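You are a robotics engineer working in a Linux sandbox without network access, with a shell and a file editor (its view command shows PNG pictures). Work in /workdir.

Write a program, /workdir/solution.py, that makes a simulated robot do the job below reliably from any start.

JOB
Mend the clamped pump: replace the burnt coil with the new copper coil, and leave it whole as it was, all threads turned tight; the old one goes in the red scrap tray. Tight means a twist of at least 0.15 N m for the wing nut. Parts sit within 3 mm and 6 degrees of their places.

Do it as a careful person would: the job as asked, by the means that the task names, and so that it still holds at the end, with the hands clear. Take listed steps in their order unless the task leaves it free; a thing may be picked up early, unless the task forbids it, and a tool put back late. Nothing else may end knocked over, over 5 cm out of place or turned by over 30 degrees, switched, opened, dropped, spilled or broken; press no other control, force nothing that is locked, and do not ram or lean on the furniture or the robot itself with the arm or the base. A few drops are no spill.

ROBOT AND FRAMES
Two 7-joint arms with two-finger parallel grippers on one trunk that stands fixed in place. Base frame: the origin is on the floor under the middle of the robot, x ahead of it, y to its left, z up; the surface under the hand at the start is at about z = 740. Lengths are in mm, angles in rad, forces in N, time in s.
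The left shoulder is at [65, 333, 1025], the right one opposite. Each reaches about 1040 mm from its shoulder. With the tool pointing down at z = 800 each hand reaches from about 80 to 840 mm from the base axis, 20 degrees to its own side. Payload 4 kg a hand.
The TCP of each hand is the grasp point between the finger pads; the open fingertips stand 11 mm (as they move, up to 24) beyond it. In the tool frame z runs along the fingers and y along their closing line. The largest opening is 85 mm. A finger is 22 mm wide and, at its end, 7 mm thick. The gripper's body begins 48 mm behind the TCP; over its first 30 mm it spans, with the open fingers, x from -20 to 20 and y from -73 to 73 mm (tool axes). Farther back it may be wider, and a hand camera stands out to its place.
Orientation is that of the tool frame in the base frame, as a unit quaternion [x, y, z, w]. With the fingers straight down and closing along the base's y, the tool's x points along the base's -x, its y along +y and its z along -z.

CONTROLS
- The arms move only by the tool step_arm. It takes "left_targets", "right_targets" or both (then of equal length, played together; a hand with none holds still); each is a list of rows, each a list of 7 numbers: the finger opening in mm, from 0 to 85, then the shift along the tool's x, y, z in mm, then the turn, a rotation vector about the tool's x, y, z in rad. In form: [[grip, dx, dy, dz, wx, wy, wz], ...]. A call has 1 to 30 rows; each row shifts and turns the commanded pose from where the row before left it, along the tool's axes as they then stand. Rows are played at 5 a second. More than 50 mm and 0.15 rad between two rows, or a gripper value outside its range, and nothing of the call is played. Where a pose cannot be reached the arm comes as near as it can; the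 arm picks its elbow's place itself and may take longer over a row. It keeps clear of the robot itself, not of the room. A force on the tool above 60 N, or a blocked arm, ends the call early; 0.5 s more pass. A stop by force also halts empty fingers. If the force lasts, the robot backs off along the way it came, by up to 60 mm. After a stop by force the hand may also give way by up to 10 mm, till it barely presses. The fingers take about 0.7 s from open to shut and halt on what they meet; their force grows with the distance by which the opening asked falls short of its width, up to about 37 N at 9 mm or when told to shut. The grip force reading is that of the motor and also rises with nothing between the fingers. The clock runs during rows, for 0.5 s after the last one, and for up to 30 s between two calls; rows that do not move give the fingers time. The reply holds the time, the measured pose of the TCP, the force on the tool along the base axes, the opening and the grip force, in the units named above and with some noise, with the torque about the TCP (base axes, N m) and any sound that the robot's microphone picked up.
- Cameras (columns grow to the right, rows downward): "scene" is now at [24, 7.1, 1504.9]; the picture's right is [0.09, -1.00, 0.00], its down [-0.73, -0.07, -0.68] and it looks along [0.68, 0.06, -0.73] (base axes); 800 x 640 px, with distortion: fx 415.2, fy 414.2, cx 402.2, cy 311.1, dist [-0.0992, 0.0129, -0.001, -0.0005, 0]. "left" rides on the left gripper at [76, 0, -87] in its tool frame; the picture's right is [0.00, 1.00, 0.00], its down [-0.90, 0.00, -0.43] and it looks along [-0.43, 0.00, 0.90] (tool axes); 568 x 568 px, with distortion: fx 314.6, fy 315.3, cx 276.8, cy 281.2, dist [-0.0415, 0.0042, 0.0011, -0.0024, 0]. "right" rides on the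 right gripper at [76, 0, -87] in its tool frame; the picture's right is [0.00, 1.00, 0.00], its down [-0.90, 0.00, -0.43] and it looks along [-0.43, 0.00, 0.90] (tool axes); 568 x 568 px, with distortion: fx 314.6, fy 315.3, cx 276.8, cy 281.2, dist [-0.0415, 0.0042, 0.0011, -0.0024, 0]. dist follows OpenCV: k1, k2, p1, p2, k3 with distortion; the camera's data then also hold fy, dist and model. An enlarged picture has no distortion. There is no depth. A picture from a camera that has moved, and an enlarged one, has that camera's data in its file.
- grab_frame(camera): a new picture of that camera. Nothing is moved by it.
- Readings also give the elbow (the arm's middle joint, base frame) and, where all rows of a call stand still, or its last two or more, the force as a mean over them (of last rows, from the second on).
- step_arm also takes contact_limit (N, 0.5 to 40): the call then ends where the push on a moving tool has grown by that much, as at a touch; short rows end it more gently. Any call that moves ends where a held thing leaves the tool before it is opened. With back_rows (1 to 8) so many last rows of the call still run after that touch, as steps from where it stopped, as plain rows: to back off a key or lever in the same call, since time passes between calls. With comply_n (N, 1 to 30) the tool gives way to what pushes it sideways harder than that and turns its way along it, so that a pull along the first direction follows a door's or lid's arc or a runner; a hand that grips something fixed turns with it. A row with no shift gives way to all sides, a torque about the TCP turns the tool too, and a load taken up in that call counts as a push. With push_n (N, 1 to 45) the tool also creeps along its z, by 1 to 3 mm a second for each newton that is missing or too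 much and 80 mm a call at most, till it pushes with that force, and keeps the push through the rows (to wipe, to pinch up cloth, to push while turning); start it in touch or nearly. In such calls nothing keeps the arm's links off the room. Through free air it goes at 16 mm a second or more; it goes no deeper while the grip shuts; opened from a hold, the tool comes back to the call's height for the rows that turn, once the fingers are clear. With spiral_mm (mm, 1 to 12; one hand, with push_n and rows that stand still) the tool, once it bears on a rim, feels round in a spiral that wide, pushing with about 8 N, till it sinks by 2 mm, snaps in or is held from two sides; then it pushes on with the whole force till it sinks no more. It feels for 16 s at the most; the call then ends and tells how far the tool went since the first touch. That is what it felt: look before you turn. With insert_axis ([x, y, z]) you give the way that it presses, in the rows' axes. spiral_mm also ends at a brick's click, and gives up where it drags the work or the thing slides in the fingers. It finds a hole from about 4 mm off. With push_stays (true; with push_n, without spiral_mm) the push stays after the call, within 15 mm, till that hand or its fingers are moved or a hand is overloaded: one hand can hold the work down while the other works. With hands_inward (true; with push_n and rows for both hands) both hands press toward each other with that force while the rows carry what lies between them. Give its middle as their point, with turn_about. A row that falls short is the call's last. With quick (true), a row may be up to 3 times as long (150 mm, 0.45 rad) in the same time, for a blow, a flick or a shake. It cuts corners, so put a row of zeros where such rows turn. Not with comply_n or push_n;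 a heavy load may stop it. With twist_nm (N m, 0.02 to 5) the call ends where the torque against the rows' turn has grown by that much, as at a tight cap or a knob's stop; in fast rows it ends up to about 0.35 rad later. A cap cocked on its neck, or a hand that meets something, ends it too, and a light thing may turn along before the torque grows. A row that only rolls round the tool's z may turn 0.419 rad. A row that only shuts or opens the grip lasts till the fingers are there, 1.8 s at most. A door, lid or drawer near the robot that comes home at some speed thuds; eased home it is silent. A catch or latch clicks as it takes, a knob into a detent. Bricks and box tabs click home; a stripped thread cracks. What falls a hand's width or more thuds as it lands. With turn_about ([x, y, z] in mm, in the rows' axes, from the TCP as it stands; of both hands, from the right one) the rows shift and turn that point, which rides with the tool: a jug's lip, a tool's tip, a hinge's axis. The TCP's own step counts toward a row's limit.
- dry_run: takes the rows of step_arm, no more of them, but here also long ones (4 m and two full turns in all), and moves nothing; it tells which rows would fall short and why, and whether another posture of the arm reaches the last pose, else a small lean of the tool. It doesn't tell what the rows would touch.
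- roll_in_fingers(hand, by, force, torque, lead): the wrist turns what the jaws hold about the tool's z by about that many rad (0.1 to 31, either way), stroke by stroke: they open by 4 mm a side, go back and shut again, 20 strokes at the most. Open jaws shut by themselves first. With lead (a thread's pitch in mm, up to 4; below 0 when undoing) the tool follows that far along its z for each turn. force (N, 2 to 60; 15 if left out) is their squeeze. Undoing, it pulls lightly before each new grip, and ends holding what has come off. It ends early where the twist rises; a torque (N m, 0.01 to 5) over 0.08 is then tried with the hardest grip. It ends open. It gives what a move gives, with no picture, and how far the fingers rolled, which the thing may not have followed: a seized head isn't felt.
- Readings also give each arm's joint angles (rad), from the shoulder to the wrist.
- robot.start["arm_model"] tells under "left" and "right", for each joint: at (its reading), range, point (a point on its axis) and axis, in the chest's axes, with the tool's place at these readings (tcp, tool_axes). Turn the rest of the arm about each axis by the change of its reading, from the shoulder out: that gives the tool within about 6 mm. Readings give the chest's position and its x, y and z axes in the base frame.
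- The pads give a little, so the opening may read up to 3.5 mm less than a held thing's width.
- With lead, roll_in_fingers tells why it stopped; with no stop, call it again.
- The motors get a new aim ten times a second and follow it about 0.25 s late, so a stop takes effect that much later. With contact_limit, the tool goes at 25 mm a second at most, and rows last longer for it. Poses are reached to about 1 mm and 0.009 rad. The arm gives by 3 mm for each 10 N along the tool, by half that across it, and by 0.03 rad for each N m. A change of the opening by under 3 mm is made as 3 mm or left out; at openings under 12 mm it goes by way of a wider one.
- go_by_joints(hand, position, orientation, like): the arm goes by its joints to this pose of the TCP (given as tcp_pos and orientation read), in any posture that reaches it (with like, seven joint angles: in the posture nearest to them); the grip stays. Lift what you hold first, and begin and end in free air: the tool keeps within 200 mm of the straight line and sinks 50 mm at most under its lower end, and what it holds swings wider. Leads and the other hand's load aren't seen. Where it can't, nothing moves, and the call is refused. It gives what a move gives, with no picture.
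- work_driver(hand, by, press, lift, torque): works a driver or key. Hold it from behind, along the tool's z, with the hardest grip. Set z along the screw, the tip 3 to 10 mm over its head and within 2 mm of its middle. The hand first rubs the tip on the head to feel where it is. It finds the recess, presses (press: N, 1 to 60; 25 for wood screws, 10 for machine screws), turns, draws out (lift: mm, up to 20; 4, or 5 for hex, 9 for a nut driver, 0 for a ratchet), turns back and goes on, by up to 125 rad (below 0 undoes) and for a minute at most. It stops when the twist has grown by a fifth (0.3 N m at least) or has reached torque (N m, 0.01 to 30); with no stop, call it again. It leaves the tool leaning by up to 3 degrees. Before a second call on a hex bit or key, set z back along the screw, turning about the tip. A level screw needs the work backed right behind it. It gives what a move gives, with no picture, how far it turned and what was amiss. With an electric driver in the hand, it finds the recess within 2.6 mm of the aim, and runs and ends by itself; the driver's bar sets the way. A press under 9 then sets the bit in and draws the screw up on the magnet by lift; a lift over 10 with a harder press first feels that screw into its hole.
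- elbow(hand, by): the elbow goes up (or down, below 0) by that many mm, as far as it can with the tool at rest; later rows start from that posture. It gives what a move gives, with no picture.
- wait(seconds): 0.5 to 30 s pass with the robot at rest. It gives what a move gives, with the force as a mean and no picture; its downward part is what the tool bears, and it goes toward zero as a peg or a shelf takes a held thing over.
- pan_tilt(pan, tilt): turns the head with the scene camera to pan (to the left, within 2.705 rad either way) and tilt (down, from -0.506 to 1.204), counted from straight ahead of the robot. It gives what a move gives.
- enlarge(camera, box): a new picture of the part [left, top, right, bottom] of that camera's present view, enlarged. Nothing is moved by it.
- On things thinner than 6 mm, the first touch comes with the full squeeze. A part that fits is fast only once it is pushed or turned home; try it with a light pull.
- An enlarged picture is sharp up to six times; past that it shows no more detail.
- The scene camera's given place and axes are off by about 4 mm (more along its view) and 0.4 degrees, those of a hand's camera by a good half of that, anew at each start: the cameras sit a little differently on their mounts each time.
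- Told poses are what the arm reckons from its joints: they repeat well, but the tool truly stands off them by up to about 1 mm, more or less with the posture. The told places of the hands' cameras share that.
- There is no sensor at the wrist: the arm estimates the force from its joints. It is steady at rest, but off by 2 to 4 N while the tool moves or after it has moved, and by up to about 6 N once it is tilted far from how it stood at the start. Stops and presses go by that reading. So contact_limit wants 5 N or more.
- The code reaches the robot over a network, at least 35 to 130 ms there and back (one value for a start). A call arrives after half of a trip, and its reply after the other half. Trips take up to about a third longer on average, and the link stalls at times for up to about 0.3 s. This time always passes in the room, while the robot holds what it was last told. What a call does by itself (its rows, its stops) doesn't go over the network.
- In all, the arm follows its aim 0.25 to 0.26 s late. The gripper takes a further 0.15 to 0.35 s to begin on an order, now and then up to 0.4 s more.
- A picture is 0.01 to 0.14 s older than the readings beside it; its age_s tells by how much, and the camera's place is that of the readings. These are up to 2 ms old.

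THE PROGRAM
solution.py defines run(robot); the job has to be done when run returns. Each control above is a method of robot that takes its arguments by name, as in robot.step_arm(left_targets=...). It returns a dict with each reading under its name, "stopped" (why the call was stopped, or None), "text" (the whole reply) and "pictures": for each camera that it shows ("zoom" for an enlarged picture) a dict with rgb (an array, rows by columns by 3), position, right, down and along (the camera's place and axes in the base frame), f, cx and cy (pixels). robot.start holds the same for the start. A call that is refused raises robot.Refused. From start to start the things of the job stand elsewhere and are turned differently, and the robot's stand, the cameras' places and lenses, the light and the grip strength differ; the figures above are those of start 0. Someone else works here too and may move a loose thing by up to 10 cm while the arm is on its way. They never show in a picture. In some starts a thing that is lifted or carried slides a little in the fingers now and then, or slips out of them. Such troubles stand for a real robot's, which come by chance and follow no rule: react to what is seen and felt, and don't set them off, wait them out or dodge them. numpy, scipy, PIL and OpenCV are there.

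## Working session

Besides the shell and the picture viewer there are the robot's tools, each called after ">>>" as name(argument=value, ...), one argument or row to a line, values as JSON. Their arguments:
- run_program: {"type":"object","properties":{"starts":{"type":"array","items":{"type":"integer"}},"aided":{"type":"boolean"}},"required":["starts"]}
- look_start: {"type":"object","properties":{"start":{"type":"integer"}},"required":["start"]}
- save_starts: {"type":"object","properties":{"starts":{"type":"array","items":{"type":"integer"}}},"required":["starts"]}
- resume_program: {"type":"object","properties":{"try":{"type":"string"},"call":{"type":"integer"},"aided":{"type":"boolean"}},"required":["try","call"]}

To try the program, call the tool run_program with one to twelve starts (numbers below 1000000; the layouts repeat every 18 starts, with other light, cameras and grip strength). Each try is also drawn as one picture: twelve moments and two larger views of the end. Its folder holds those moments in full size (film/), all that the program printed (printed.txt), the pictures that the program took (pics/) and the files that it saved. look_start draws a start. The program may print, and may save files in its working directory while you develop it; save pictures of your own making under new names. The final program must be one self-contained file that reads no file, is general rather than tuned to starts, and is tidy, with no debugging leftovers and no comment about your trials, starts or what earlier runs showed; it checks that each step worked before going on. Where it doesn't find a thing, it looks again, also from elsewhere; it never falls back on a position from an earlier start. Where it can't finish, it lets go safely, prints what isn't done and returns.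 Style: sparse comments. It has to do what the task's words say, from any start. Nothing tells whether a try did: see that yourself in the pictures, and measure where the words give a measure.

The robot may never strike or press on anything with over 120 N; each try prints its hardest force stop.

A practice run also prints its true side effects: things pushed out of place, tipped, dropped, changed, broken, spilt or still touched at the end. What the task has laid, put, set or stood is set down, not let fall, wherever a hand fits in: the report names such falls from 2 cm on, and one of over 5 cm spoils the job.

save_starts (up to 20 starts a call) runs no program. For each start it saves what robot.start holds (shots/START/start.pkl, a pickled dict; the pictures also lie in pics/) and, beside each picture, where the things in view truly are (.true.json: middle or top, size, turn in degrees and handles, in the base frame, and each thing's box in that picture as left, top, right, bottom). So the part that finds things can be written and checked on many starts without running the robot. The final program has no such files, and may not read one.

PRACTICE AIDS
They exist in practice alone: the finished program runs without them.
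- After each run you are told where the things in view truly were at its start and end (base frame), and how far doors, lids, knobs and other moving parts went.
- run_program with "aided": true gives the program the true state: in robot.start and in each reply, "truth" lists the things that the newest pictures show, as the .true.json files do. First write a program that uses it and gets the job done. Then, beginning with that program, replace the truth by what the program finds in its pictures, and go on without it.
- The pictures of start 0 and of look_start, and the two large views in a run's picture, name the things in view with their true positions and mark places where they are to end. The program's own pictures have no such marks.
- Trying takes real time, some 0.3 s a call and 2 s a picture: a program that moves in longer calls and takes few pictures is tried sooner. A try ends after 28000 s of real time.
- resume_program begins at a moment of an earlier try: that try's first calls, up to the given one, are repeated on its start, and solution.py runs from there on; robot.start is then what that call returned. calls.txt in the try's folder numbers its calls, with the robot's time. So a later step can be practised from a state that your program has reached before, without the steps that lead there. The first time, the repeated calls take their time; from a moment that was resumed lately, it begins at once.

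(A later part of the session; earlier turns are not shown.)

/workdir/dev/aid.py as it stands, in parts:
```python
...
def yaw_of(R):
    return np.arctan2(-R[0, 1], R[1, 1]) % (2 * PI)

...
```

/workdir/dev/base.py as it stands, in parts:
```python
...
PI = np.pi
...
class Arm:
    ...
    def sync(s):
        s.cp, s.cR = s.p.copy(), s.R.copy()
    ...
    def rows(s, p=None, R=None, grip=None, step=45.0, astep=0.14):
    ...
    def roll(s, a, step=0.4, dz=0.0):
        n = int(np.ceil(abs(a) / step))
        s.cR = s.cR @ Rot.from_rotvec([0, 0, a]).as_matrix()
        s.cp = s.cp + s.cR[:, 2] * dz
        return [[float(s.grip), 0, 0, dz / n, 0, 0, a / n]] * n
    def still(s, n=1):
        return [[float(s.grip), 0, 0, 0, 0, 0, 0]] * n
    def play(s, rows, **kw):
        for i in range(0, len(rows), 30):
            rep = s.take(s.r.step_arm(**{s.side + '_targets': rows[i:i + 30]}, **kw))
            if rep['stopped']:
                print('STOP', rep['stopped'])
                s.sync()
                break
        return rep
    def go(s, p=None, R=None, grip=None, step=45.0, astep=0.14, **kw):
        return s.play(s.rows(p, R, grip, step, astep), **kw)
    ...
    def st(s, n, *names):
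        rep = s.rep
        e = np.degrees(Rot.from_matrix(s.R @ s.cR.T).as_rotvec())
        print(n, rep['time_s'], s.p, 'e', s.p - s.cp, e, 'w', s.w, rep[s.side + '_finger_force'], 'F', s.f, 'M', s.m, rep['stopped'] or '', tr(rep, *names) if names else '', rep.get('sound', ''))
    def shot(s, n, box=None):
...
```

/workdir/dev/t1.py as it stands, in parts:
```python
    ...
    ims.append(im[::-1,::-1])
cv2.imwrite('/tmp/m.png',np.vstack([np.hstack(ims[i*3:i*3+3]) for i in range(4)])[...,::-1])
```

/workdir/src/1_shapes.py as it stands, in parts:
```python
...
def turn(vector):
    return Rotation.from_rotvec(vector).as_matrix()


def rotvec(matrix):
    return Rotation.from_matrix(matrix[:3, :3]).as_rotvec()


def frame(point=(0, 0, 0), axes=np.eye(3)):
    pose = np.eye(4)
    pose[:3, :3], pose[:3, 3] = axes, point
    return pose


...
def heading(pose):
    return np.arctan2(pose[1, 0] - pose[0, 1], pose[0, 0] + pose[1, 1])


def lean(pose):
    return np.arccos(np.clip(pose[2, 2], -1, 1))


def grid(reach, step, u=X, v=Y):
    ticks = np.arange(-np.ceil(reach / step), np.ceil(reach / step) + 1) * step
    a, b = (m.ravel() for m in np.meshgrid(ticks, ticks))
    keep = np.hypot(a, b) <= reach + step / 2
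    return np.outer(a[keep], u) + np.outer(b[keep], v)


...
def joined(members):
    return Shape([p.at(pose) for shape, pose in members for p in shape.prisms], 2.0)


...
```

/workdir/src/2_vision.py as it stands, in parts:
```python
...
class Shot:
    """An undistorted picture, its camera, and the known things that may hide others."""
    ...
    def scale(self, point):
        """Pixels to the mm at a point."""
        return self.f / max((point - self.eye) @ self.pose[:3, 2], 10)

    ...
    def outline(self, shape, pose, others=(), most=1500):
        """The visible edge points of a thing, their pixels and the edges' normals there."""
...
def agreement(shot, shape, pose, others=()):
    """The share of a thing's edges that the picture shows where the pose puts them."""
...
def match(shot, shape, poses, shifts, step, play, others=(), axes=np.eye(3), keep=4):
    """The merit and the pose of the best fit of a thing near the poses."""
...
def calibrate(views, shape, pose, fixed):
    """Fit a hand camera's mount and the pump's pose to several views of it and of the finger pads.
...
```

```bash
cd /workdir; awk '$2>320 && $2<345' runs/005_start9/calls.txt; cat dev/e4.py; cat runs/003_start9/printed.txt | cut -c1-260 | head -60
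```

```text
170 321.8 s step_arm
171 323.2 s step_arm
172 326.6 s step_arm
173 327.7 s step_arm
174 329.3 s step_arm
175 330.3 s step_arm
176 333.1 s step_arm
177 335.6 s step_arm
178 337.5 s step_arm
179 338.6 s step_arm
180 340.2 s step_arm
181 342.3 s step_arm
def run(robot):
    L = Arm(robot, 'left')
    L.cR = down(1.5 * PI) ; L.cp = np.array([668, 153, 918.5])
    P = np.array([668., 100., 740.])
    setdown(L, [560, 260], 891.5 - 118, 1.5 * PI, 20, 'wing nut')
    for i, (y, pt) in enumerate([(1.5 * PI, 0), (PI, 0), (PI, -0.6), (0.5 * PI, 0)]):
        view(L, 'nut%d' % i, y, pt, 170, [560, 260, 749], 48)
    L.go(L.cp + [0, 0, 150])
    L.joints([560, 100, 1000], down(PI/2), [0.3, 0.7, 0, 1.1, 0, 1.3, 1.2])
    unscrew(L, P + [0, -53, 0])
    setdown(L, [560, 310], 891.5 - 118, 1.5 * PI, 20, 'wing nut')
    L.go(L.cp + [0, 0, 150])
    L.joints([560, 100, 1000], down(PI/2), [0.3, 0.7, 0, 1.1, 0, 1.3, 1.2])
    def views(n, zc):
        L.go(grip=85)
        for i, (y, pt) in enumerate([(0.5 * PI, 0), (PI, 0), (1.5 * PI, 0), (0.4, -0.7)]):
            L.go([L.cp[0], L.cp[1], 980])
            view(L, '%s%d' % (n, i), y, pt, 230, [668, 100, zc], 110)
        L.go([L.cp[0], L.cp[1], 980])
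    views('A', 850)
    pick(L, P, 878, PI / 2, 50, 28, 'volute cover', 40)
    setdown(L, [440, 230], 878 + tip(28) - 112, PI / 2, 50, 'volute cover', 980)
    L.go(L.cp + [0, 0, 100])
    views('B', 840)
    pick(L, P, 834, PI / 2, 75, 56, 'rotor housing', 70)
    setdown(L, [330, 230], 834 + tip(56) - 73, PI / 2, 75, 'rotor housing', 960)
    L.go(L.cp + [0, 0, 100])
    views('C', 810)
    pick(L, P, 803, PI / 2, 60, 38, 'terminal bridge', 80)
    setdown(L, [440, 380], 803 + tip(38) - 62, PI / 2, 60, 'terminal bridge', 950)
    L.go(L.cp + [0, 0, 100])
    views('D', 800)
    pick(L, P + [0, -21, 0], 785, PI / 2, 60, 38, 'burnt coil', 80)
    setdown(L, [400, -20], 785 + tip(38) - 24, PI / 2, 60, 'burnt coil', 950)
    L.go(L.cp + [0, 0, 100])
    views('E', 800)
    for n, t in [('cov', [440, 230, 760]), ('hou', [330, 230, 760]), ('bri', [440, 380, 745]), ('bur', [400, -20, 760]), ('new', [493, 77, 760])]:
        for i, (y, pt) in enumerate([(0.5 * PI, 0), (PI, 0), (PI, -0.6), (1.5 * PI, 0.3)]):
            L.go([L.cp[0], L.cp[1], 900])
            view(L, '%s%d' % (n, i), y, pt, 220, t, 100 if n in ('cov', 'hou') else 70)
    print(L.rep['truth'])
time_s: 7.8
left_tcp_pos: [560.0, 152.8, 1000.2]
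left_orientation: [-0.706, 0.708, 0.0, 0.0]
left_ft_force: [-1.1, 1.1, 1.0]
left_moment: [-0.18, -0.21, -0.2]
left_grip_width: 85.1
left_finger_force: 0.0
left_joint angles: [0.297, 0.565, -0.073, 1.236, 0.042, 1.344, 1.206]
left_elbow: [277.0, 268.9, 1379.9]
right_tcp_pos: [350.1, -350.5, 1099.8]
right_orientation: [-0.001, 1.0, 0.0, 0.0]
right_ft_force: [-0.1, 0.7, 0.0]
right_moment: [-0.19, 0.08, 0.09]
right_grip_width: 85.1
right_finger_force: 0.0
right_joint angles: [1.052, -0.147, 0.988, 1.759, 0.122, 1.464, 3.06]
right_elbow: [39.0, -383.0, 1442.0]
chest position: [0.1, 0.1, 1024.8]
chest axes: [[1.0, 0.0, 0.0], [0.0, 1.0, 0.0], [0.0, 0.0, 1.0]]
head pan, tilt: [-0.094, 0.916]
a 9.0 [668.2 183.9 959.3] [90.16  0.08  0.41] w 85.1 0.0 F [-1.7  1.6  0.3] M [-0.37, -0.39, 0.02] j [0.209, 0.848, -0.061, 0.834, 0.045, 1.466, 1.312] None [('wing nut', [668.0, 153.0, 867.0], -90.0, 0), ('wing nut', [668.0, 47.0, 867.0], -90.0, 0)]
zero 9.8 [667.8 183.8 959.2] [90.16 -0.    0.16] w 85.1 0.1 F [-1.1  0.8  0. ] M [-0.25, -0.3, -0.04] j [0.211, 0.843, -0.061, 0.843, 0.045, 1.457, 1.311] None [('wing nut', [668.0, 153.0, 867.0], -90.0, 0), ('wing nut', [668.0, 47.0, 867.0], -90.0, 0)]
zero 10.5 [667.8 183.8 959.4] [90.16 -0.    0.16] w 85.1 0.1 F [-1.2  0.8  0. ] M [-0.25, -0.31, -0.04] j [0.211, 0.843, -0.061, 0.843, 0.045, 1.457, 1.311] None [('wing nut', [668.0, 153.0, 867.0], -90.0, 0), ('wing nut', [668.0, 47.0, 867.0], -90.0, 0)]
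zero 11.3 [667.8 183.8 959.2] [90.16 -0.    0.16] w 85.1 0.1 F [-1.   0.8  0. ] M [-0.26, -0.29, -0.04] j [0.211, 0.843, -0.061, 0.843, 0.045, 1.457, 1.311] None [('wing nut', [668.0, 153.0, 867.0], -90.0, 0), ('wing nut', [668.0, 47.0, 867.0], -90.0, 0)]
small 12.1 [667.8 183.8 959.2] [90.16 -0.    0.16] w 85.1 0.0 F [-1.2  0.8  0.1] M [-0.26, -0.31, -0.04] j [0.211, 0.843, -0.061, 0.843, 0.045, 1.457, 1.311] None [('wing nut', [668.0, 153.0, 867.0], -90.0, 0), ('wing nut', [668.0, 47.0, 867.0], -90.0, 0)]
small 12.8 [667.5 182.7 959.4] [90.16 -0.    0.16] w 85.1 0.0 F [-1.   0.3  0.8] M [-0.18, -0.21, -0.08] j [0.213, 0.845, -0.061, 0.843, 0.045, 1.459, 1.309] None [('wing nut', [668.0, 153.0, 867.0], -90.0, 0), ('wing nut', [668.0, 47.0, 867.0], -90.0, 0)]
small 13.6 [667.5 182.8 959.3] [90.16 -0.    0.16] w 85.1 0.0 F [-0.9  0.3  0.8] M [-0.18, -0.2, -0.08] j [0.213, 0.845, -0.061, 0.843, 0.045, 1.459, 1.309] None [('wing nut', [668.0, 153.0, 867.0], -90.0, 0), ('wing nut', [668.0, 47.0, 867.0], -90.0, 0)]
b 14.7 [668.6 152.7 925.3] [90.16 -0.08 -0.24] w 85.1 0.1 F [-0.8  0.4  0.5] M [-0.05, -0.28, -0.11] j [0.258, 0.881, -0.061, 0.876, 0.051, 1.382, 1.262] None [('wing nut', [668.0, 153.0, 867.0], -90.0, 0), ('wing nut', [668.0, 47.0, 867.0], -90.0, 0)]
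c 17.9 [667.8 153.1 925.2] [179.89   0.     0.23] w 20.0 0.1 F [0.6 0.2 1.2] M [-0.06, -0.07, -0.02] j [0.387, 0.881, 0.279, 0.89, -0.222, 1.393, -0.166] None [('wing nut', [668.0, 153.0, 867.0], -90.0, 0), ('wing nut', [668.0, 47.0, 867.0], -90.0, 0)]
c 18.7 [667.9 153.1 925.9] [179.77   0.11  -0.34] w 20.0 0.2 F [ 1.  -0.7  1.4] M [0.12, -0.13, 0.13] j [0.393, 0.883, 0.283, 0.885, -0.215, 1.396, -0.168] None [('wing nut', [668.0, 153.0, 867.0], -90.0, 0), ('wing nut', [668.0, 47.0, 867.0], -90.0, 0)]
d 20.3 [667.9 152.5 891. ] [-179.66   -0.      0.23] w 20.0 0.0 F [-0.5  1.5  1.5] M [-0.17, -0.26, -0.15] j [0.391, 0.906, 0.272, 0.951, -0.225, 1.309, -0.166] None [('wing nut', [668.0, 153.0, 867.0], -90.0, 0), ('wing nut', [668.0, 47.0, 867.0], -90.0, 0)]
close 21.9 [668.4 153.7 891.4] [-179.66   -0.11    0.11] w 3.2 30.6 F [1.4 3.2 0.8] M [-0.19, -0.16, -0.01] j [0.389, 0.909, 0.274, 0.942, -0.223, 1.318, -0.166] None [('wing nut', [668.0, 153.0, 867.0], -90.0, 0), ('wing nut', [668.0, 47.0, 867.0], -90.0, 0)]
turn 23.5 [668.4 154.  891.5] [-151.29   -0.08   -0.14] w 3.2 30.3 F [-1.7  3.3  3. ] M [-0.07, -0.33, -0.22] j [0.428, 0.916, 0.374, 0.944, -0.304, 1.328, -0.62] None [('wing nut', [668.0, 153.0, 867.0], -61.0, 0), ('wing nut', [668.0, 47.0, 867.0], -90.0, 0)
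time_s: 23.5
left_tcp_pos: [668.4, 154.0, 891.5]
left_orientation: [0.969, 0.248, -0.001, -0.001]
left_ft_force: [-1.7, 3.3, 3.0]
left_moment: [-0.07, -0.33, -0.22]
left_grip_width: 3.2
left_finger_force: 30.3
left_joint angles: [0.428, 0.916, 0.374, 0.944, -0.304, 1.328, -0.62]
left_elbow: [367.1, 196.0, 1278.9]
right_tcp_pos: [350.1, -350.4, 1099.9]
right_orientation: [-0.001, 1.0, 0.0, 0.0]
right_ft_force: [0.3, -1.4, -0.9]
right_moment: [0.01, -0.03, 0.09]
right_grip_width: 85.1
right_finger_force: 0.1
right_joint angles: [1.052, -0.147, 0.988, 1.759, 0.122, 1.464, 3.06]
right_elbow: [39.0, -383.0, 1442.0]
left joints allow a turn about the tool's z of: [4.189, -2.618]
chest position: [0.1, 0.2, 1024.8]
chest axes: [[1.0, 0.0, 0.0], [0.0, 1.0, -0.0001], [0.0, 0.0001, 1.0]]
head pan, tilt: [-0.094, 0.916]
turn 26.1 [667.9 154.4 891.5] [-93.73   0.     0.  ] w 3.2 30.3 F [-0.6  5.8  1.1] M [-0.35, -0.22, -0.2] j [0.503, 0.937, 0.567, 0.955, -0.461, 1.356, -1.543] None [('wing nut', [668.0, 153.0, 867.0], -4.0, 0), ('wing nut', [668.0, 47.0, 867.0], -90.0, 0)]
Traceback (most recent call last):
```

```bash
cd /workdir; cat > dev/e7.py <<'EOF'
def run(robot):
    L = Arm(robot, 'left')
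    N = np.array([668.0, 47.3])
    L.st('start', 'wing nut'); print(np.degrees(yaw_of(L.R)), L.rep['left_joint angles'])
    L.play(L.roll(-PI if yaw_of(L.R) < PI else 0.001))
    L.go([N[0] + 0.8, N[1], 907], step=10)
    L.play(L.still(2)); L.st('above', 'wing nut')
    L.go([N[0] + 0.8, N[1], 893], step=1.5, contact_limit=5); L.st('touch', 'wing nut')
    print(np.degrees(yaw_of(L.R)))
    for k in range(18):
        if k < 3:
            L.play(L.roll(PI, 0.2), push_n=4); L.sync(); L.st('turn %d' % k, 'wing nut')
            print(L.rep['text'].split('\n')[-3:])
            z1 = L.p[2]; c = L.cp.copy()
            L.play(L.rows([c[0], c[1], z1 + 3.5], step=2) + L.still()); L.st('pull', 'wing nut')
            L.go([c[0], c[1], z1])
        else:
            stop = False
            for j in range(4 if k > 9 else 1):
                L.play(L.roll(PI / (4 if k > 9 else 1), 0.08 if k > 9 else 0.3) + L.still(2), twist_nm=0.45); L.st('turn %d' % k, 'wing nut'); print(np.degrees(yaw_of(L.R)))
                if L.rep['stopped']:
                    stop = True
                    break
            if stop: break
        z = L.p[2]
        L.go(grip=16)
        L.play(L.rows(L.cp + [0, 0, 13]) + L.still() + L.roll(-PI) + L.still() + L.rows([N[0], N[1], z - 0.3], step=7))
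        L.go(grip=0)
    for i in range(40):
        L.play(L.roll(0.02) + L.still(3)); L.st('more', 'wing nut'); print(np.degrees(yaw_of(L.R)))
        if abs(L.m[2]) > 2.5: break
    print(L.rep['text'])
    L.go(grip=16); L.st('open', 'wing nut')
    L.go(L.cp + [0, 0, 30]); L.st('up', 'wing nut')
    print([t for t in L.rep['truth'] if t['name'] == 'wing nut'])
EOF
cat dev/base.py dev/aid.py dev/e7.py > solution.py
```

```text
(no output)
```

>>> resume_program(
  try="005_start9",
  call=174,
  aided=true,
)

```text
start 9: the program ran to its end; ended at 610 s after 123 calls; force stops 0; side effects: none; picture: runs/008_start9/film.png
truly, at the start (base frame, mm): copper coil middle [668.0, 121.0, 783.0], turned -90.0 degrees; new copper coil middle [493.0, 77.0, 759.0], turned -71.0 degrees; terminal bridge middle [668.0, 100.0, 807.0], turned -90.0 degrees; rotor housing middle [668.0, 100.0, 833.0], turned -90.0 degrees; seal ring middle [668.0, 100.0, 848.0], turned -90.0 degrees; volute cover middle [654.0, 100.0, 875.0], turned -90.0 degrees; wing nut middle [668.0, 153.0, 867.0], turned -90.0 degrees; wing nut middle [668.0, 47.0, 867.0], turned -90.0 degrees; burnt coil middle [668.0, 79.0, 783.0], turned -90.0 degrees; red scrap tray top [728.0, -120.0, 744.0], turned -90.0 degrees; thumb nut middle [576.0, 473.0, 759.0], turned -90.0 degrees; rotor middle [688.0, 410.0, 824.0], turned -90.0 degrees; thumb nut middle [576.0, 523.0, 759.0], turned -90.0 degrees; spinner cap middle [631.0, 515.0, 763.0], turned -90.0 degrees; link plug middle [688.0, 465.0, 766.0], turned -90.0 degrees
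truly, at the end (base frame, mm): copper coil middle [668.0, 121.0, 783.0], turned -90.0 degrees; new copper coil middle [493.0, 77.0, 759.0], turned -71.0 degrees; terminal bridge middle [668.0, 100.0, 807.0], turned -90.0 degrees; rotor housing middle [668.0, 100.0, 833.0], turned -90.0 degrees; seal ring middle [668.0, 100.0, 848.0], turned -90.0 degrees; volute cover middle [654.0, 100.0, 875.0], turned -90.0 degrees; wing nut middle [561.0, 258.0, 749.0], turned 0.0 degrees; wing nut middle [668.0, 47.0, 867.0], turned -24.0 degrees; burnt coil middle [668.0, 79.0, 783.0], turned -90.0 degrees; red scrap tray top [728.0, -120.0, 744.0], turned -90.0 degrees; red scrap tray middle [728.0, -120.0, 757.0], turned -90.0 degrees; pump leaflet middle [936.0, 84.0, 873.0], turned -93.0 degrees; rotor middle [688.0, 410.0, 824.0], turned -90.0 degrees; fan capacitor middle [756.0, 403.0, 767.0], turned -90.0 degrees; shop towel middle [668.0, -327.0, 759.0], its own corners [[641.0, -294.0, 741.0], [611.0, -423.0, 743.0], [745.0, -373.0, 741.0], [655.0, -224.0, 741.0]], 18% lying open; yellow wound pole middle [756.0, 455.0, 777.0], turned -90.0 degrees
.7 F [ 3.9 -2.4  2.5] M [-0.12 -0.19 -0.05]  [(561.0, 258.0, 749.0, 0.0, 0), (668.0, 47.0, 867.0, -24.0, 0)] 
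94.94442989929485
more 602.8 [670.3  43.2 896.1] e [ 1.3 -1.8  0.7] [-0.4  -0.45 -0.03] w 0.0 25.1 F [ 4.1 -2.5  2. ] M [-0.1  -0.23 -0.06]  [(561.0, 258.0, 749.0, 0.0, 0), (668.0, 47.0, 867.0, -24.0, 0)] 
93.89056307246885
more 604.2 [670.4  42.9 896. ] e [ 1.4 -2.1  0.6] [-0.25 -0.28 -0.18] w 0.0 24.5 F [ 4.4 -3.1  2.1] M [ 0.01 -0.21 -0.06]  [(561.0, 258.0, 749.0, 0.0, 0), (668.0, 47.0, 867.0, -24.0, 0)] 
92.59347872841307
more 605.6 [670.6  43.  896. ] e [ 1.6 -2.   0.6] [-0.43 -0.12 -0.  ] w 0.0 24.8 F [ 4.4 -2.4  2.6] M [-0.07 -0.26 -0.04]  [(561.0, 258.0, 749.0, 0.0, 0), (668.0, 47.0, 867.0, -24.0, 0)] 
91.62194134634868
more 606.9 [670.6  42.8 896. ] e [ 1.6 -2.2  0.6] [-0.03 -0.36 -0.15] w 0.0 25.0 F [ 3.5 -1.9  1.3] M [-0.05 -0.34 -0.04]  [(561.0, 258.0, 749.0, 0.0, 0), (668.0, 47.0, 867.0, -24.0, 0)] 
90.32303123701455
time_s: 606.9
left_tcp_pos: [670.6, 42.8, 896.0]
left_orientation: [0.709, -0.705, 0.004, -0.006]
left_ft_force: [3.5, -1.9, 1.3]
left_mean force: [3.63, -2.0, 1.31]
left_moment: [-0.05, -0.34, -0.04]
left_grip_width: 0.0
left_finger_force: 25.0
left_joint angles: [0.531, 1.025, 0.305, 0.679, -0.255, 1.449, 1.225]
left_elbow: [374.1, 151.7, 1241.0]
right_tcp_pos: [350.1, -350.4, 1099.6]
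right_orientation: [-0.001, 1.0, 0.0, 0.0]
right_ft_force: [0.6, -0.5, -1.1]
right_mean force: [0.5, -0.43, -1.02]
right_moment: [0.08, 0.12, 0.04]
right_grip_width: 85.1
right_finger_force: 0.0
right_joint angles: [1.045, -0.145, 0.983, 1.759, 0.12, 1.464, 3.063]
right_elbow: [39.1, -382.2, 1441.9]
left joints allow a turn about the tool's z of: [1.92, -4.538]
chest position: [0.2, -0.0, 1024.8]
chest axes: [[1.0, 0.0, -0.0001], [0.0, 1.0, 0.0001], [0.0001, -0.0001, 1.0]]
head pan, tilt: [-0.094, 0.916]
open 608.9 [672.7  42.9 895.3] e [ 3.7 -2.1 -0.1] [-0.02 -0.52 -0.07] w 16.3 0.0 F [ 1.4 -0.8 -0.1] M [ 0.01 -0.46  0.06]  [(561.0, 258.0, 749.0, 0.0, 0), (668.0, 47.0, 867.0, -24.0, 0)] 
up 609.7 [668.8  44.4 924.9] e [-0.2 -0.6 -0.5] [-0.03 -0.04 -0.15] w 16.0 0.0 F [-1.2  0.3 -0.3] M [-0.16 -0.41  0.  ]  [(561.0, 258.0, 749.0, 0.0, 0), (668.0, 47.0, 867.0, -24.0, 0)] 
[{'name': 'wing nut', 'centre': [561.0, 258.0, 749.0], 'size': [14.0, 31.0, 18.0], 'yaw': 0.0, 'tilt': 0, 'foot_top_z': [740.0, 758.0]}, {'name': 'wing nut', 'centre': [668.0, 47.0, 867.0], 'size': [14.0, 31.0, 18.0], 'yaw': -24.0, 'tilt': 0, 'foot_top_z': [858.0, 876.0]}]
```

```bash
cd /workdir; cat runs/008_start9/printed.txt | sed 's/(561.0, 258.0, 749.0, 0.0, 0), //' | cut -c1-300 | head -130
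```

```text
start 329.3 [668.   47.4 928.3] e [0. 0. 0.] [0. 0. 0.] w 3.2 29.7 F [-0.1  0.2 -2. ] M [ 0.11 -0.14 -0.23]  [(668.0, 47.0, 902.0, 0.0, 0)] 
270.00022925235226 [0.651, 1.063, 0.857, 0.632, -0.726, 1.62, -1.758]
above 332.2 [668.3  47.1 906.7] e [-0.5 -0.2 -0.3] [-0.    0.    0.06] w 3.2 30.6 F [-2.2  0.6  0.6] M [-0.04 -0.36 -0.01]  [(668.0, 46.0, 880.0, 0.0, 0)] 
STOP stopped in row 6 (left hand): the force on the tool changed by as much as was asked; the commanded pose now lies on the row's line, as far along as the tool got
touch 334.1 [668.2  47.8 900. ] e [0. 0. 0.] [0. 0. 0.] w 3.2 30.3 F [-0.3 -0.1  2.2] M [ 0.2  -0.14 -0.01] stopped in row 6 (left hand): the force on the tool changed by as much as was asked; the commanded pose now lies on the row's line, as far along as the tool got [(668.0, 47.0, 873.0, 0.0, 0)] 
270.00022925235226
turn 0 339.3 [668.   47.8 899.2] e [0. 0. 0.] [0. 0. 0.] w 3.2 30.1 F [-3.8  2.6  4.2] M [-0.06 -0.23 -0.05]  [(668.0, 47.0, 872.0, 180.0, 0)] 
['chest position: [0.0, 0.1, 1024.8]', 'chest axes: [[1.0, 0.0, 0.0002], [0.0, 1.0, 0.0], [-0.0002, 0.0, 1.0]]', 'head pan, tilt: [-0.094, 0.916]']
pull 340.5 [668.1  47.8 899.2] e [ 0.1  0.  -3.5] [0.   0.32 0.32] w 3.2 30.3 F [-2.4  2.3 -1.3] M [-0.17 -0.21 -0.09]  [(668.0, 47.0, 872.0, 180.0, 0)] 
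turn 1 353.9 [668.1  48.4 896.1] e [0. 0. 0.] [0. 0. 0.] w 3.2 29.8 F [-3.5  3.1  1.8] M [ 0.21 -0.29 -0.04]  [(668.0, 47.0, 872.0, 0.0, 0)] 
['chest position: [0.0, 0.2, 1024.8]', 'chest axes: [[1.0, 0.0, 0.0001], [0.0, 1.0, -0.0001], [-0.0001, 0.0001, 1.0]]', 'head pan, tilt: [-0.094, 0.916]']
pull 355.1 [668.2  48.3 896.1] e [ 0.1 -0.1 -3.5] [-0.08  0.24  0.08] w 3.2 30.5 F [-3.   3.  -1.5] M [ 0.06 -0.38 -0.04]  [(668.0, 47.0, 872.0, 0.0, 0)] 
turn 2 368.5 [668.2  50.2 895.7] e [0. 0. 0.] [0. 0. 0.] w 3.2 30.6 F [-4.7  6.9  4.1] M [ 0.02  0.03 -0.2 ]  [(668.0, 47.0, 871.0, -180.0, 0)] 
['chest position: [0.0, 0.2, 1024.8]', 'chest axes: [[1.0, 0.0, 0.0001], [0.0, 1.0, -0.0002], [-0.0001, 0.0002, 1.0]]', 'head pan, tilt: [-0.094, 0.916]']
pull 369.7 [668.2  50.2 895.7] e [ 0.   0.  -3.5] [0. 0. 0.] w 3.2 30.3 F [-4.   6.6  1. ] M [ 0.14 -0.09 -0.27]  [(668.0, 47.0, 871.0, -180.0, 0)] 
turn 3 381.6 [667.9  52.2 894.9] e [-0.1  4.9 -0.5] [ 0.73 -0.08 -0.16] w 3.2 30.8 F [-6.8 12.6  3.5] M [ 0.33 -0.12  0.02]  [(668.0, 47.0, 871.0, 0.0, 0)] 
90.16464259140747
turn 4 393.6 [667.8  52.1 894.4] e [-0.2  4.8 -0.2] [ 0.81 -0.16 -0.  ] w 3.2 29.8 F [-7.1 13.3  5.4] M [ 0.34 -0.2  -0.02]  [(668.0, 47.0, 870.0, -180.0, 0)] 
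90.32595485370373
turn 5 405.4 [667.8  52.3 894.1] e [-0.2  5.   0. ] [ 0.81 -0.16  0.16] w 3.2 30.4 F [-8.5 12.9  4. ] M [ 0.31 -0.27 -0.11]  [(668.0, 47.0, 870.0, 0.0, 0)] 
90.48801373365126
turn 6 416.5 [667.9  52.2 893.5] e [-0.1  4.9 -0.3] [ 0.73 -0.08  0.08] w 3.2 30.1 F [-8.8 14.2  4.2] M [ 0.3  -0.27 -0.07]  [(668.0, 47.0, 869.0, -180.0, 0)] 
90.40744687761322
turn 7 427.4 [667.7  52.4 892.9] e [-0.3  5.1 -0.3] [0.65 0.   0.32] w 3.2 30.1 F [-6.9 14.5  5.3] M [ 0.17 -0.23 -0.03]  [(668.0, 47.0, 869.0, 0.0, 0)] 
90.65146931069957
turn 8 438.5 [667.8  52.2 892.4] e [-0.2  4.9 -0.2] [0.65 0.   0.32] w 3.2 29.9 F [-8.8 14.3  5.9] M [ 0.37 -0.24 -0.09]  [(668.0, 47.0, 868.0, -180.0, 0)] 
90.65146931069957
turn 9 449.6 [667.7  52.2 891.6] e [-0.3  4.9 -0.5] [ 0.81 -0.16  0.32] w 3.2 30.1 F [-7.7 13.   5. ] M [ 0.48 -0.35 -0.14]  [(668.0, 47.0, 868.0, 1.0, 0)] 
90.65007064757732
turn 10 459.9 [664.6  43.5 892.1] e [-3.4 -3.8  0.8] [-0.3   0.12 -0.14] w 3.2 30.7 F [-5.9  2.5  5.7] M [ 0.19  0.38 -0.16]  [(668.0, 47.0, 868.0, -43.0, 0)] 
225.1772803197579
turn 10 464.1 [662.8  46.9 891.8] e [-5.2 -0.4  0.5] [0.09 0.59 0.48] w 3.2 30.0 F [-12.9   9.    6.2] M [ 0.2  -0.12  0.03]  [(668.0, 47.0, 868.0, -88.0, 0)] 
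180.79751371765155
turn 10 467.1 [664.5  51.2 891.5] e [-3.5  3.9  0.2] [0.38 0.56 0.37] w 3.2 29.8 F [-11.4  11.5   5.4] M [ 0.5 -0.1  0. ]  [(668.0, 47.0, 868.0, -134.0, 0)] 
135.69490849167175
turn 10 470.1 [668.1  52.8 891.4] e [0.1 5.5 0.1] [ 0.73 -0.24  0.32] w 3.2 29.8 F [-4.9 12.5  2.9] M [ 0.36 -0.14 -0.15]  [(668.0, 47.0, 867.0, -179.0, 0)] 
90.64910563049571
turn 11 481.1 [663.8  42.8 892. ] e [-4.2 -4.5  0.9] [-0.34  0.23 -0.04] w 3.2 30.3 F [-8.3  1.8  4.9] M [ 0.31 -0.03  0.05]  [(668.0, 47.0, 867.0, 136.0, 0)] 
225.2825478437463
turn 11 484.0 [662.   46.9 891.7] e [-6.  -0.4  0.6] [0.2  0.82 0.6 ] w 3.2 30.1 F [-14.3   7.6   7.7] M [ 0.11 -0.11  0.1 ]  [(668.0, 47.0, 867.0, 93.0, 0)] 
180.90978050935834
turn 11 487.0 [663.9  51.8 891.5] e [-4.1  4.5  0.4] [0.61 0.83 0.37] w 3.2 29.6 F [-13.5  11.9   5.6] M [ 0.1  -0.14 -0.07]  [(668.0, 47.0, 867.0, 46.0, 0)] 
135.6952596249751
turn 11 490.4 [668.1  53.3 891.3] e [0.1 6.  0.2] [0.81 0.16 0.65] w 3.2 29.8 F [-5.4 12.8  3.3] M [ 0.34 -0.15 -0.03]  [(668.0, 47.0, 867.0, 1.0, 0)] 
90.97785840757376
turn 12 502.2 [667.   40.6 891.6] e [-1.  -6.7  0.6] [-0.32 -0.13  0.37] w 6.4 33.3 F [-0.4  0.   5.5] M [ 0.05 -0.45  0.25]  [(668.0, 47.0, 867.0, -22.0, 0)] 
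225.6895187602132
turn 12 505.2 [667.2  37.6 892.7] e [-0.8 -9.7  1.7] [-0.26 -0.55 -0.44] w 9.1 34.7 F [-0.4 -5.7  3. ] M [ 0.15 -0.48 -0.15]  [(668.0, 47.0, 867.0, -23.0, 0)] 
179.88586684403933
turn 12 509.4 [665.5  35.5 893.8] e [ -2.5 -11.8   2.8] [-0.77 -0.71 -0.1 ] w 8.8 35.8 F [-0.5 -4.2  4.3] M [-0.11 -0.2   0.  ]  [(668.0, 47.0, 867.0, -23.0, 0)] 
135.22754855091324
turn 12 512.3 [663.6  36.1 894. ] e [ -4.4 -11.2   3. ] [-0.89 -0.08 -0.97] w 6.1 33.0 F [-4.4 -2.4  7.1] M [-0.33  0.04 -0.36]  [(668.0, 47.0, 867.0, -23.0, 0)] 
89.35082684628311
turn 13 524.1 [666.9  40.2 892.7] e [-1.1 -7.1 -1. ] [-0.53 -0.22  0.22] w 6.1 32.6 F [-0.3 -0.9 -0.2] M [-0.23 -0.17  0.2 ]  [(668.0, 47.0, 867.0, -22.0, 0)] 
225.53941236894303
turn 13 527.5 [668.   37.6 893.7] e [ 0.  -9.7  0. ] [-0.71 -0.67 -0.21] w 8.8 34.3 F [ 2.6 -7.2  0.8] M [ 0.05 -0.22 -0.05]  [(668.0, 47.0, 867.0, -24.0, 0)] 
180.11390340400493
turn 13 530.5 [666.   34.7 895.4] e [ -2.  -12.6   1.7] [-0.87 -0.66 -0.35] w 8.0 35.1 F [-3.1 -7.5  3.5] M [-0.11 -0.15 -0.09]  [(668.0, 47.0, 867.0, -24.0, 0)] 
134.9716132825365
turn 13 533.5 [663.4  35.3 895.9] e [ -4.6 -12.    2.2] [-0.89 -0.08 -0.97] w 5.6 32.7 F [-8.1 -3.8  4.4] M [-0.2  -0.35 -0.21]  [(668.0, 47.0, 867.0, -23.0, 0)] 
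89.35082684628311
turn 14 544.5 [667.1  40.2 895.2] e [-0.9 -7.1 -0.4] [-0.42 -0.18  0.22] w 5.6 32.6 F [-1.2 -1.8  0.9] M [-0.23 -0.29  0.02]  [(668.0, 47.0, 867.0, -23.0, 0)] 
225.5393729949096
turn 14 548.6 [668.8  37.1 895.9] e [  0.8 -10.2   0.3] [-0.94 -0.56 -0.21] w 8.0 34.9 F [ 3.4 -6.6  1. ] M [-0.33 -0.34 -0.04]  [(668.0, 47.0, 867.0, -24.0, 0)] 
180.11367615518935
STOP stopped in row 10 (left hand): the held thing left the tool; the commanded pose is now the measured one
turn 14 551.9 [669.   45.  895.4] e [0. 0. 0.] [0. 0. 0.] w 0.0 28.0 F [-1.4  0.9  0. ] M [-0.04 -0.49 -0.17] stopped in row 10 (left hand): the held thing left the tool; the commanded pose is now the measured one [(668.0, 47.0, 867.0, -24.0, 0)] 
136.31279224989362
more 553.2 [669.1  45.  895.4] e [0.1 0.  0. ] [-0.05 -0.11  0.17] w 0.0 27.7 F [-0.7  0.8  0.1] M [-0.2  -0.36 -0.17]  [(668.0, 47.0, 867.0, -24.0, 0)] 
135.3344830335713
more 554.6 [669.2  45.  895.4] e [0.2 0.  0. ] [ 0.05 -0.15 -0.07] w 0.0 28.0 F [-0.1 -0.4  1. ] M [-0.03 -0.16 -0.08]  [(668.0, 47.0, 867.0, -24.0, 0)] 
133.9502893855295
more 556.0 [669.3  45.  895.4] e [0.3 0.  0. ] [ 0.05 -0.16  0.1 ] w 0.0 27.2 F [-0.2  0.2  0.8] M [-0.1  -0.24 -0.07]  [(668.0, 47.0, 867.0, -24.0, 0)] 
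132.97213628949214
more 557.4 [669.   45.  895.7] e [0.  0.  0.3] [ 0.04 -0.16  0.11] w 0.0 28.2 F [0.1 1.2 0.4] M [-0.18 -0.28 -0.08]  [(668.0, 47.0, 867.0, -24.0, 0)] 
131.84354859241657
more 558.7 [669.2  45.  895.7] e [0.2 0.  0.3] [ 0.14 -0.21 -0.02] w 0.0 28.4 F [-0.4  0.4  1.2] M [-0.11 -0.37 -0.1 ]  [(668.0, 47.0, 867.0, -24.0, 0)] 
130.56291178863043
more 560.1 [669.2  45.  895.7] e [0.2 0.  0.3] [-0.02 -0.27  0.15] w 0.0 28.2 F [ 0.5 -0.1  1. ] M [-0.03 -0.15 -0.11]  [(668.0, 47.0, 867.0, -24.0, 0)] 
129.587414523491
more 561.5 [669.1  44.5 895.9] e [ 0.1 -0.5  0.5] [ 0.12 -0.22  0.27] w 0.0 28.3 F [0.7 1.4 0.8] M [-0.09 -0.07 -0.09]  [(668.0, 47.0, 867.0, -24.0, 0)] 
128.56199935355343
more 562.9 [668.9  44.8 895.3] e [-0.1 -0.2 -0.1] [0.12 0.04 0.03] w 0.0 28.2 F [ 2.6 -0.3  2.9] M [-0.11 -0.14  0.  ]  [(668.0, 47.0, 867.0, -24.0, 0)] 
127.17725636065329
more 564.2 [669.1  44.9 895.3] e [ 0.1 -0.1 -0.1] [0.11 0.03 0.26] w 0.0 27.8 F [0.5 0.9 1.7] M [-0.16 -0.31 -0.07]  [(668.0, 47.0, 867.0, -24.0, 0)] 
126.25490971677246
more 565.6 [669.3  44.9 895.4] e [ 0.3 -0.1  0. ] [ 0.21 -0.02  0.02] w 0.0 27.9 F [0.1 1.1 1.3] M [-0.21 -0.31  0.  ]  [(668.0, 47.0, 867.0, -24.0, 0)] 
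124.87197189836198
more 567.0 [669.   44.8 895.3] e [ 0.  -0.2 -0.1] [ 0.15 -0.13  0.24] w 0.0 27.8 F [2.1 1.7 0.8] M [-0.15 -0.26  0.07]  [(668.0, 47.0, 867.0, -24.0, 0)] 
123.94956723169004
more 568.4 [668.8  44.9 895.6] e [-0.2 -0.1  0.2] [ 0.14 -0.39 -0.2 ] w 0.0 28.2 F [2.2 1.4 0.3] M [-0.21 -0.3   0.04]  [(668.0, 47.0, 867.0, -24.0, 0)] 
122.35963611714905
more 569.7 [669.1  45.  895.5] e [0.1 0.  0.1] [0.25 0.07 0.02] w 0.0 24.9 F [ 0.2 -0.1  3.3] M [-0.04 -0.42  0.  ]  [(668.0, 47.0, 867.0, -24.0, 0)] 
121.43346792012393
more 571.1 [669.1  44.8 895.4] e [ 0.1 -0.2  0. ] [0.4  0.1  0.24] w 0.0 24.6 F [-0.8  2.2  1.5] M [ 0.02 -0.43 -0.04]  [(668.0, 47.0, 867.0, -24.0, 0)] 
120.50845932725572
more 572.5 [669.2  44.7 895.5] e [ 0.2 -0.3  0.1] [ 0.09  0.02 -0.05] w 0.0 25.2 F [0.7 0.2 1.3] M [-0.01 -0.29  0.02]  [(668.0, 47.0, 867.0, -24.0, 0)] 
119.07456450194863
more 573.9 [668.9  44.7 895.5] e [-0.1 -0.3  0.1] [ 0.02 -0.08  0.27] w 0.0 24.6 F [2.1 0.3 1.5] M [-0.14 -0.41  0.05]  [(668.0, 47.0, 867.0, -24.0, 0)] 
118.24971438783476
more 575.2 [669.   44.7 895.6] e [ 0.  -0.3  0.2] [ 0.06 -0.24  0.08] w 0.0 24.9 F [1.2 1.6 1.5] M [-0.26 -0.08 -0.04]  [(668.0, 47.0, 867.0, -24.0, 0)] 
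116.91323104615067
more 576.6 [669.   44.7 895.6] e [ 0.  -0.3  0.2] [ 0.05 -0.25  0.3 ] w 0.0 24.7 F [1.  1.  3.1] M [-0.16 -0.02 -0.1 ]  [(668.0, 47.0, 867.0, -24.0, 0)] 
115.98977437240167
more 578.0 [669.   44.7 895.5] e [ 0.  -0.3  0.1] [ 0.04 -0.25  0.11] w 0.0 24.4 F [0.3 0.9 2.7] M [-0.2  -0.13 -0.08]  [(668.0, 47.0, 867.0, -24.0, 0)] 
114.65393213200957
more 579.4 [668.9  44.7 895.5] e [-0.1 -0.3  0.1] [ 0.03 -0.25  0.27] w 0.0 24.7 F [1.  0.4 1.2] M [-0.2  -0.12 -0.05]  [(668.0, 47.0, 867.0, -24.0, 0)] 
113.66924926362792
more 580.8 [668.9  44.7 895.5] e [-0.1 -0.3  0.1] [ 0.03 -0.25  0.34] w 0.0 24.4 F [1.6 0.  1.1] M [-0.09 -0.02 -0.02]  [(668.0, 47.0, 867.0, -24.0, 0)] 
112.5884910337287
more 582.1 [668.8  44.6 895.6] e [-0.2 -0.4  0.2] [ 0.02 -0.26  0.09] w 0.0 24.9 F [ 0.8  0.4 -0.6] M [-0.13 -0.09 -0.06]  [(668.0, 47.0, 867.0, -24.0, 0)] 
111.18987908493415
more 583.5 [668.7  44.6 895.6] e [-0.3 -0.4  0.2] [ 0.01 -0.26  0.25] w 0.0 25.2 F [0.2 0.3 2.1] M [-0.05 -0.26 -0.06]  [(668.0, 47.0, 867.0, -24.0, 0)] 
110.20406059097664
more 584.9 [668.7  44.5 895.6] e [-0.3 -0.5  0.2] [ 0.01 -0.26 -0.1 ] w 0.0 24.8 F [-0.1 -1.2  0.7] M [ 0.1  -0.41 -0.03]  [(668.0, 47.0, 867.0, -24.0, 0)] 
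108.7118463212482
more 586.2 [668.7  44.4 895.6] e [-0.3 -0.6  0.2] [-0.07 -0.35  0.25] w 0.0 24.7 F [-0.9 -0.6  2.6] M [ 0.06 -0.43  0.  ]  [(668.0, 47.0, 867.0, -24.0, 0)] 
107.91241232446336
more 587.6 [669.   44.  895.6] e [ 0.  -1.   0.2] [ 0.04 -0.01  0.15] w 0.0 24.5 F [0.  0.  3.4] M [-0.07 -0.4   0.06]  [(668.0, 47.0, 867.0, -24.0, 0)] 
106.6724192716207
more 589.0 [669.1  43.9 895.6] e [ 0.1 -1.1  0.2] [ 0.12 -0.08  0.15] w 0.0 24.7 F [-0.9 -0.5  2.4] M [-0.09 -0.51  0.11]  [(668.0, 47.0, 867.0, -24.0, 0)] 
105.52582916108955
more 590.4 [669.2  43.8 895.7] e [ 0.2 -1.2  0.3] [ 0.21 -0.16  0.15] w 0.0 24.7 F [-0.4 -0.3  2.6] M [-0.15 -0.31  0.11]  [(668.0, 47.0, 867.0, -24.0, 0)] 
104.37926103922808
more 591.8 [669.2  43.7 895.7] e [ 0.2 -1.3  0.3] [ 0.15 -0.41 -0.01] w 0.0 24.8 F [ 0.9 -1.5  1.6] M [-0.14 -0.33  0.1 ]  [(668.0, 47.0, 867.0, -24.0, 0)] 
103.07298983294932
more 593.1 [669.5  43.6 895.7] e [ 0.5 -1.4  0.3] [ 0.18 -0.    0.25] w 0.0 24.7 F [-0.4 -2.1  2.3] M [-0.04 -0.41  0.13]  [(668.0, 47.0, 867.0, -24.0, 0)] 
102.17798153968552
more 594.5 [669.3  43.6 895.8] e [ 0.3 -1.4  0.4] [-0.12 -0.36  0.24] w 0.0 24.6 F [ 1.2 -1.3  2. ] M [-0.12 -0.42  0.1 ]  [(668.0, 47.0, 867.0, -24.0, 0)] 
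101.03482003132073
```

```bash
cd /workdir; cat > dev/lib.py <<'EOF'
import glob, json, time, pickle, sys
for _f in sorted(glob.glob('/workdir/src/*.py')): exec(compile(open(_f).read(), _f, 'exec'))
np.set_printoptions(precision=2, suppress=True, linewidth=200)
def load(n):
    n = n[:-4] if n.endswith('.png') else n
    d = json.load(open(n + '.json'))
    d = {k: (np.array(v) if isinstance(v, list) else v) for k, v in d.items()}
    d['rgb'] = cv2.imread(n + '.png')[..., ::-1].copy()
    return d
def und(c):
    if 'dist' not in c: return c
    K=np.array([[c['f'],0,c['cx']],[0,c['fy'],c['cy']],[0,0,1]]);K2=K.copy();K2[1,1]=c['f']
    return dict(c,rgb=cv2.undistort(c['rgb'],K,np.array(c['dist']),None,K2))
def draw(shot, things, text=''):
    im = shot.rgb.copy()
    for k, (shape, pose) in enumerate(things):
        _, uv, _ = shot.outline(shape, pose, things[:k] + things[k+1:], 4000)
        for u, v in uv: cv2.circle(im, (int(round(u)), int(round(v))), 0 if shot.scale(pose[:3,3]) < 3 else 1, [(0,255,0),(255,0,255),(0,255,255),(255,255,0)][k % 4], -1)
    cv2.putText(im, text, (4, 16), 0, 0.5, (255, 255, 0), 1)
    return im
def sheet(ims, cols=3, out='/tmp/m.png', size=None):
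    if size: ims = [cv2.resize(i, (size, size * i.shape[0] // i.shape[1]), interpolation=cv2.INTER_AREA) for i in ims]
    h = max(i.shape[0] for i in ims); w = max(i.shape[1] for i in ims)
    ims = [np.pad(i, ((0, h - i.shape[0]), (0, w - i.shape[1]), (0, 0))) for i in ims]
    ims += [np.zeros_like(ims[0])] * (-len(ims) % cols)
    cv2.imwrite(out, np.vstack([np.hstack(ims[i:i + cols]) for i in range(0, len(ims), cols)])[..., ::-1])
def ps(p): return '%s yaw %.1f lean %.1f' % (p[:3, 3], np.degrees(heading(p)), np.degrees(lean(p)))
EOF
cat > dev/t2.py <<'EOF'
exec(open('/workdir/dev/lib.py').read())
R='/workdir/runs/005_start9/'
seats=[(COIL,frame([0,21,24])),(BURNT_COIL,frame([0,-21,24])),(BRIDGE,frame([0,0,62])),(HOUSING,frame([0,0,73])),(COVER,frame([0,0,112]))]
t=time.time();whole=joined([(STAND,np.eye(4))]+seats);print('join',time.time()-t)
views=[];ims=[]
P0=frame([672,96,740],turn(Z*0.03))
for n in ['A0','A1','A2','A3']:
    sh=Shot(load(R+n),np.eye(4))
    t=time.time()
    m,p=match(sh,whole,[P0@frame(axes=turn(Z*a)) for a in (-.06,0,.06)],grid(14,1.5),1.5,[3,3,3,.002,.002,.05],keep=2)
    print(n,m,ps(p),time.time()-t)
    views.append((sh,None))
t=time.time()
mount,p=calibrate(views[:3],whole,p,False)
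print(ps(p),mount[:3,3],rotvec(mount)*1000,time.time()-t)
for sh,_ in views: 
    sh.pose=sh.told@mount
    ims.append(draw(sh,[(whole,p)],'%.2f'%agreement(sh,whole,p)))
sheet(ims,2)
st=pickle.load(open('/workdir/shots/0/start.pkl','rb'))
print(json.dumps(st['arm_model']))
EOF
python3 dev/t2.py
```

```text
join 0.0719456672668457
A0 0.709786 [668.32 101.97 737.81] yaw -0.3 lean 0.1 0.2441084384918213
A1 0.7445139 [665.43 101.66 737.63] yaw -0.2 lean 0.0 0.13670730590820312
A2 0.70590836 [665.71  98.84 737.83] yaw -0.2 lean 0.1 0.23056316375732422
A3 0.6392681 [669.97 101.35 738.89] yaw -0.3 lean 0.1 0.25975728034973145
[667.1  100.6  738.85] yaw -0.2 lean 0.1 [ 1.16 -1.56 -1.63] [-2.95  0.27 -0.47] 0.48487257957458496
{"left": {"at": [1.06221, 0.28868, 1.51826, 1.41965, -0.29217, 1.69978, -2.72638], "range": [[-3.05433, 3.05433], [-2.19911, 2.19911], [-3.05433, 3.05433], [0.03491, 2.53073], [-3.05433, 3.05433], [-2.04204, 2.04204], [-3.05433, 3.05433]], "point": [[60.0, 330.0, -128.4], [64.7, 332.6, 0.0], [99.4, 283.4, 201.7], [131.3, 225.6, 401.5], [323.1, 303.4, 426.7], [419.3, 345.6, 440.4], [419.6, 345.3, 273.0]], "axis": [[0.0, 0.0, -1.0], [0.8734, 0.487, 0.0], [0.1387, -0.2487, 0.9586], [-0.4203, 0.8617, 0.2844], [0.9074, 0.3998, 0.1295], [-0.4031, 0.9152, -0.0012], [0.0012, -0.0008, -1.0]], "slides": [false, false, false, false, false, false, false], "tcp": [419.7, 345.2, 130.9], "tool_axes": [[-1.0, 0.0004, -0.0012], [0.0004, 1.0, -0.0008], [0.0012, -0.0008, -1.0]]}, "right": {"at": [0.72658, 0.26756, -0.01396, 1.37183, 0.00384, 1.50168, 2.40122], "range": [[-3.05433, 3.05433], [-2.19911, 2.19911], [-3.05433, 3.05433], [0.03491, 2.53073], [-3.05433, 3.05433], [-2.04204, 2.04204], [-3.05433, 3.05433]], "point": [[60.0, -330.0, -128.4], [63.6, -334.0, 0.0], [109.4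, -301.8, 202.9], [146.6, -260.2, 405.8], [295.9, -115.2, 391.6], [373.8, -43.8, 384.3], [373.7, -43.7, 216.8]], "axis": [[0.0, 0.0, 1.0], [-0.6643, 0.7475, 0.0], [-0.1976, -0.1756, -0.9644], [-0.6743, 0.7385, 0.0037], [-0.7366, -0.6729, 0.0686], [-0.6745, 0.7383, -0.0001], [-0.0005, -0.0002, 1.0]], "slides": [false, false, false, false, false, false, false], "tcp": [373.8, -43.6, 74.8], "tool_axes": [[-1.0, 0.0001, -0.0005], [0.0001, 1.0, 0.0002], [0.0005, 0.0002, -1.0]]}}
```

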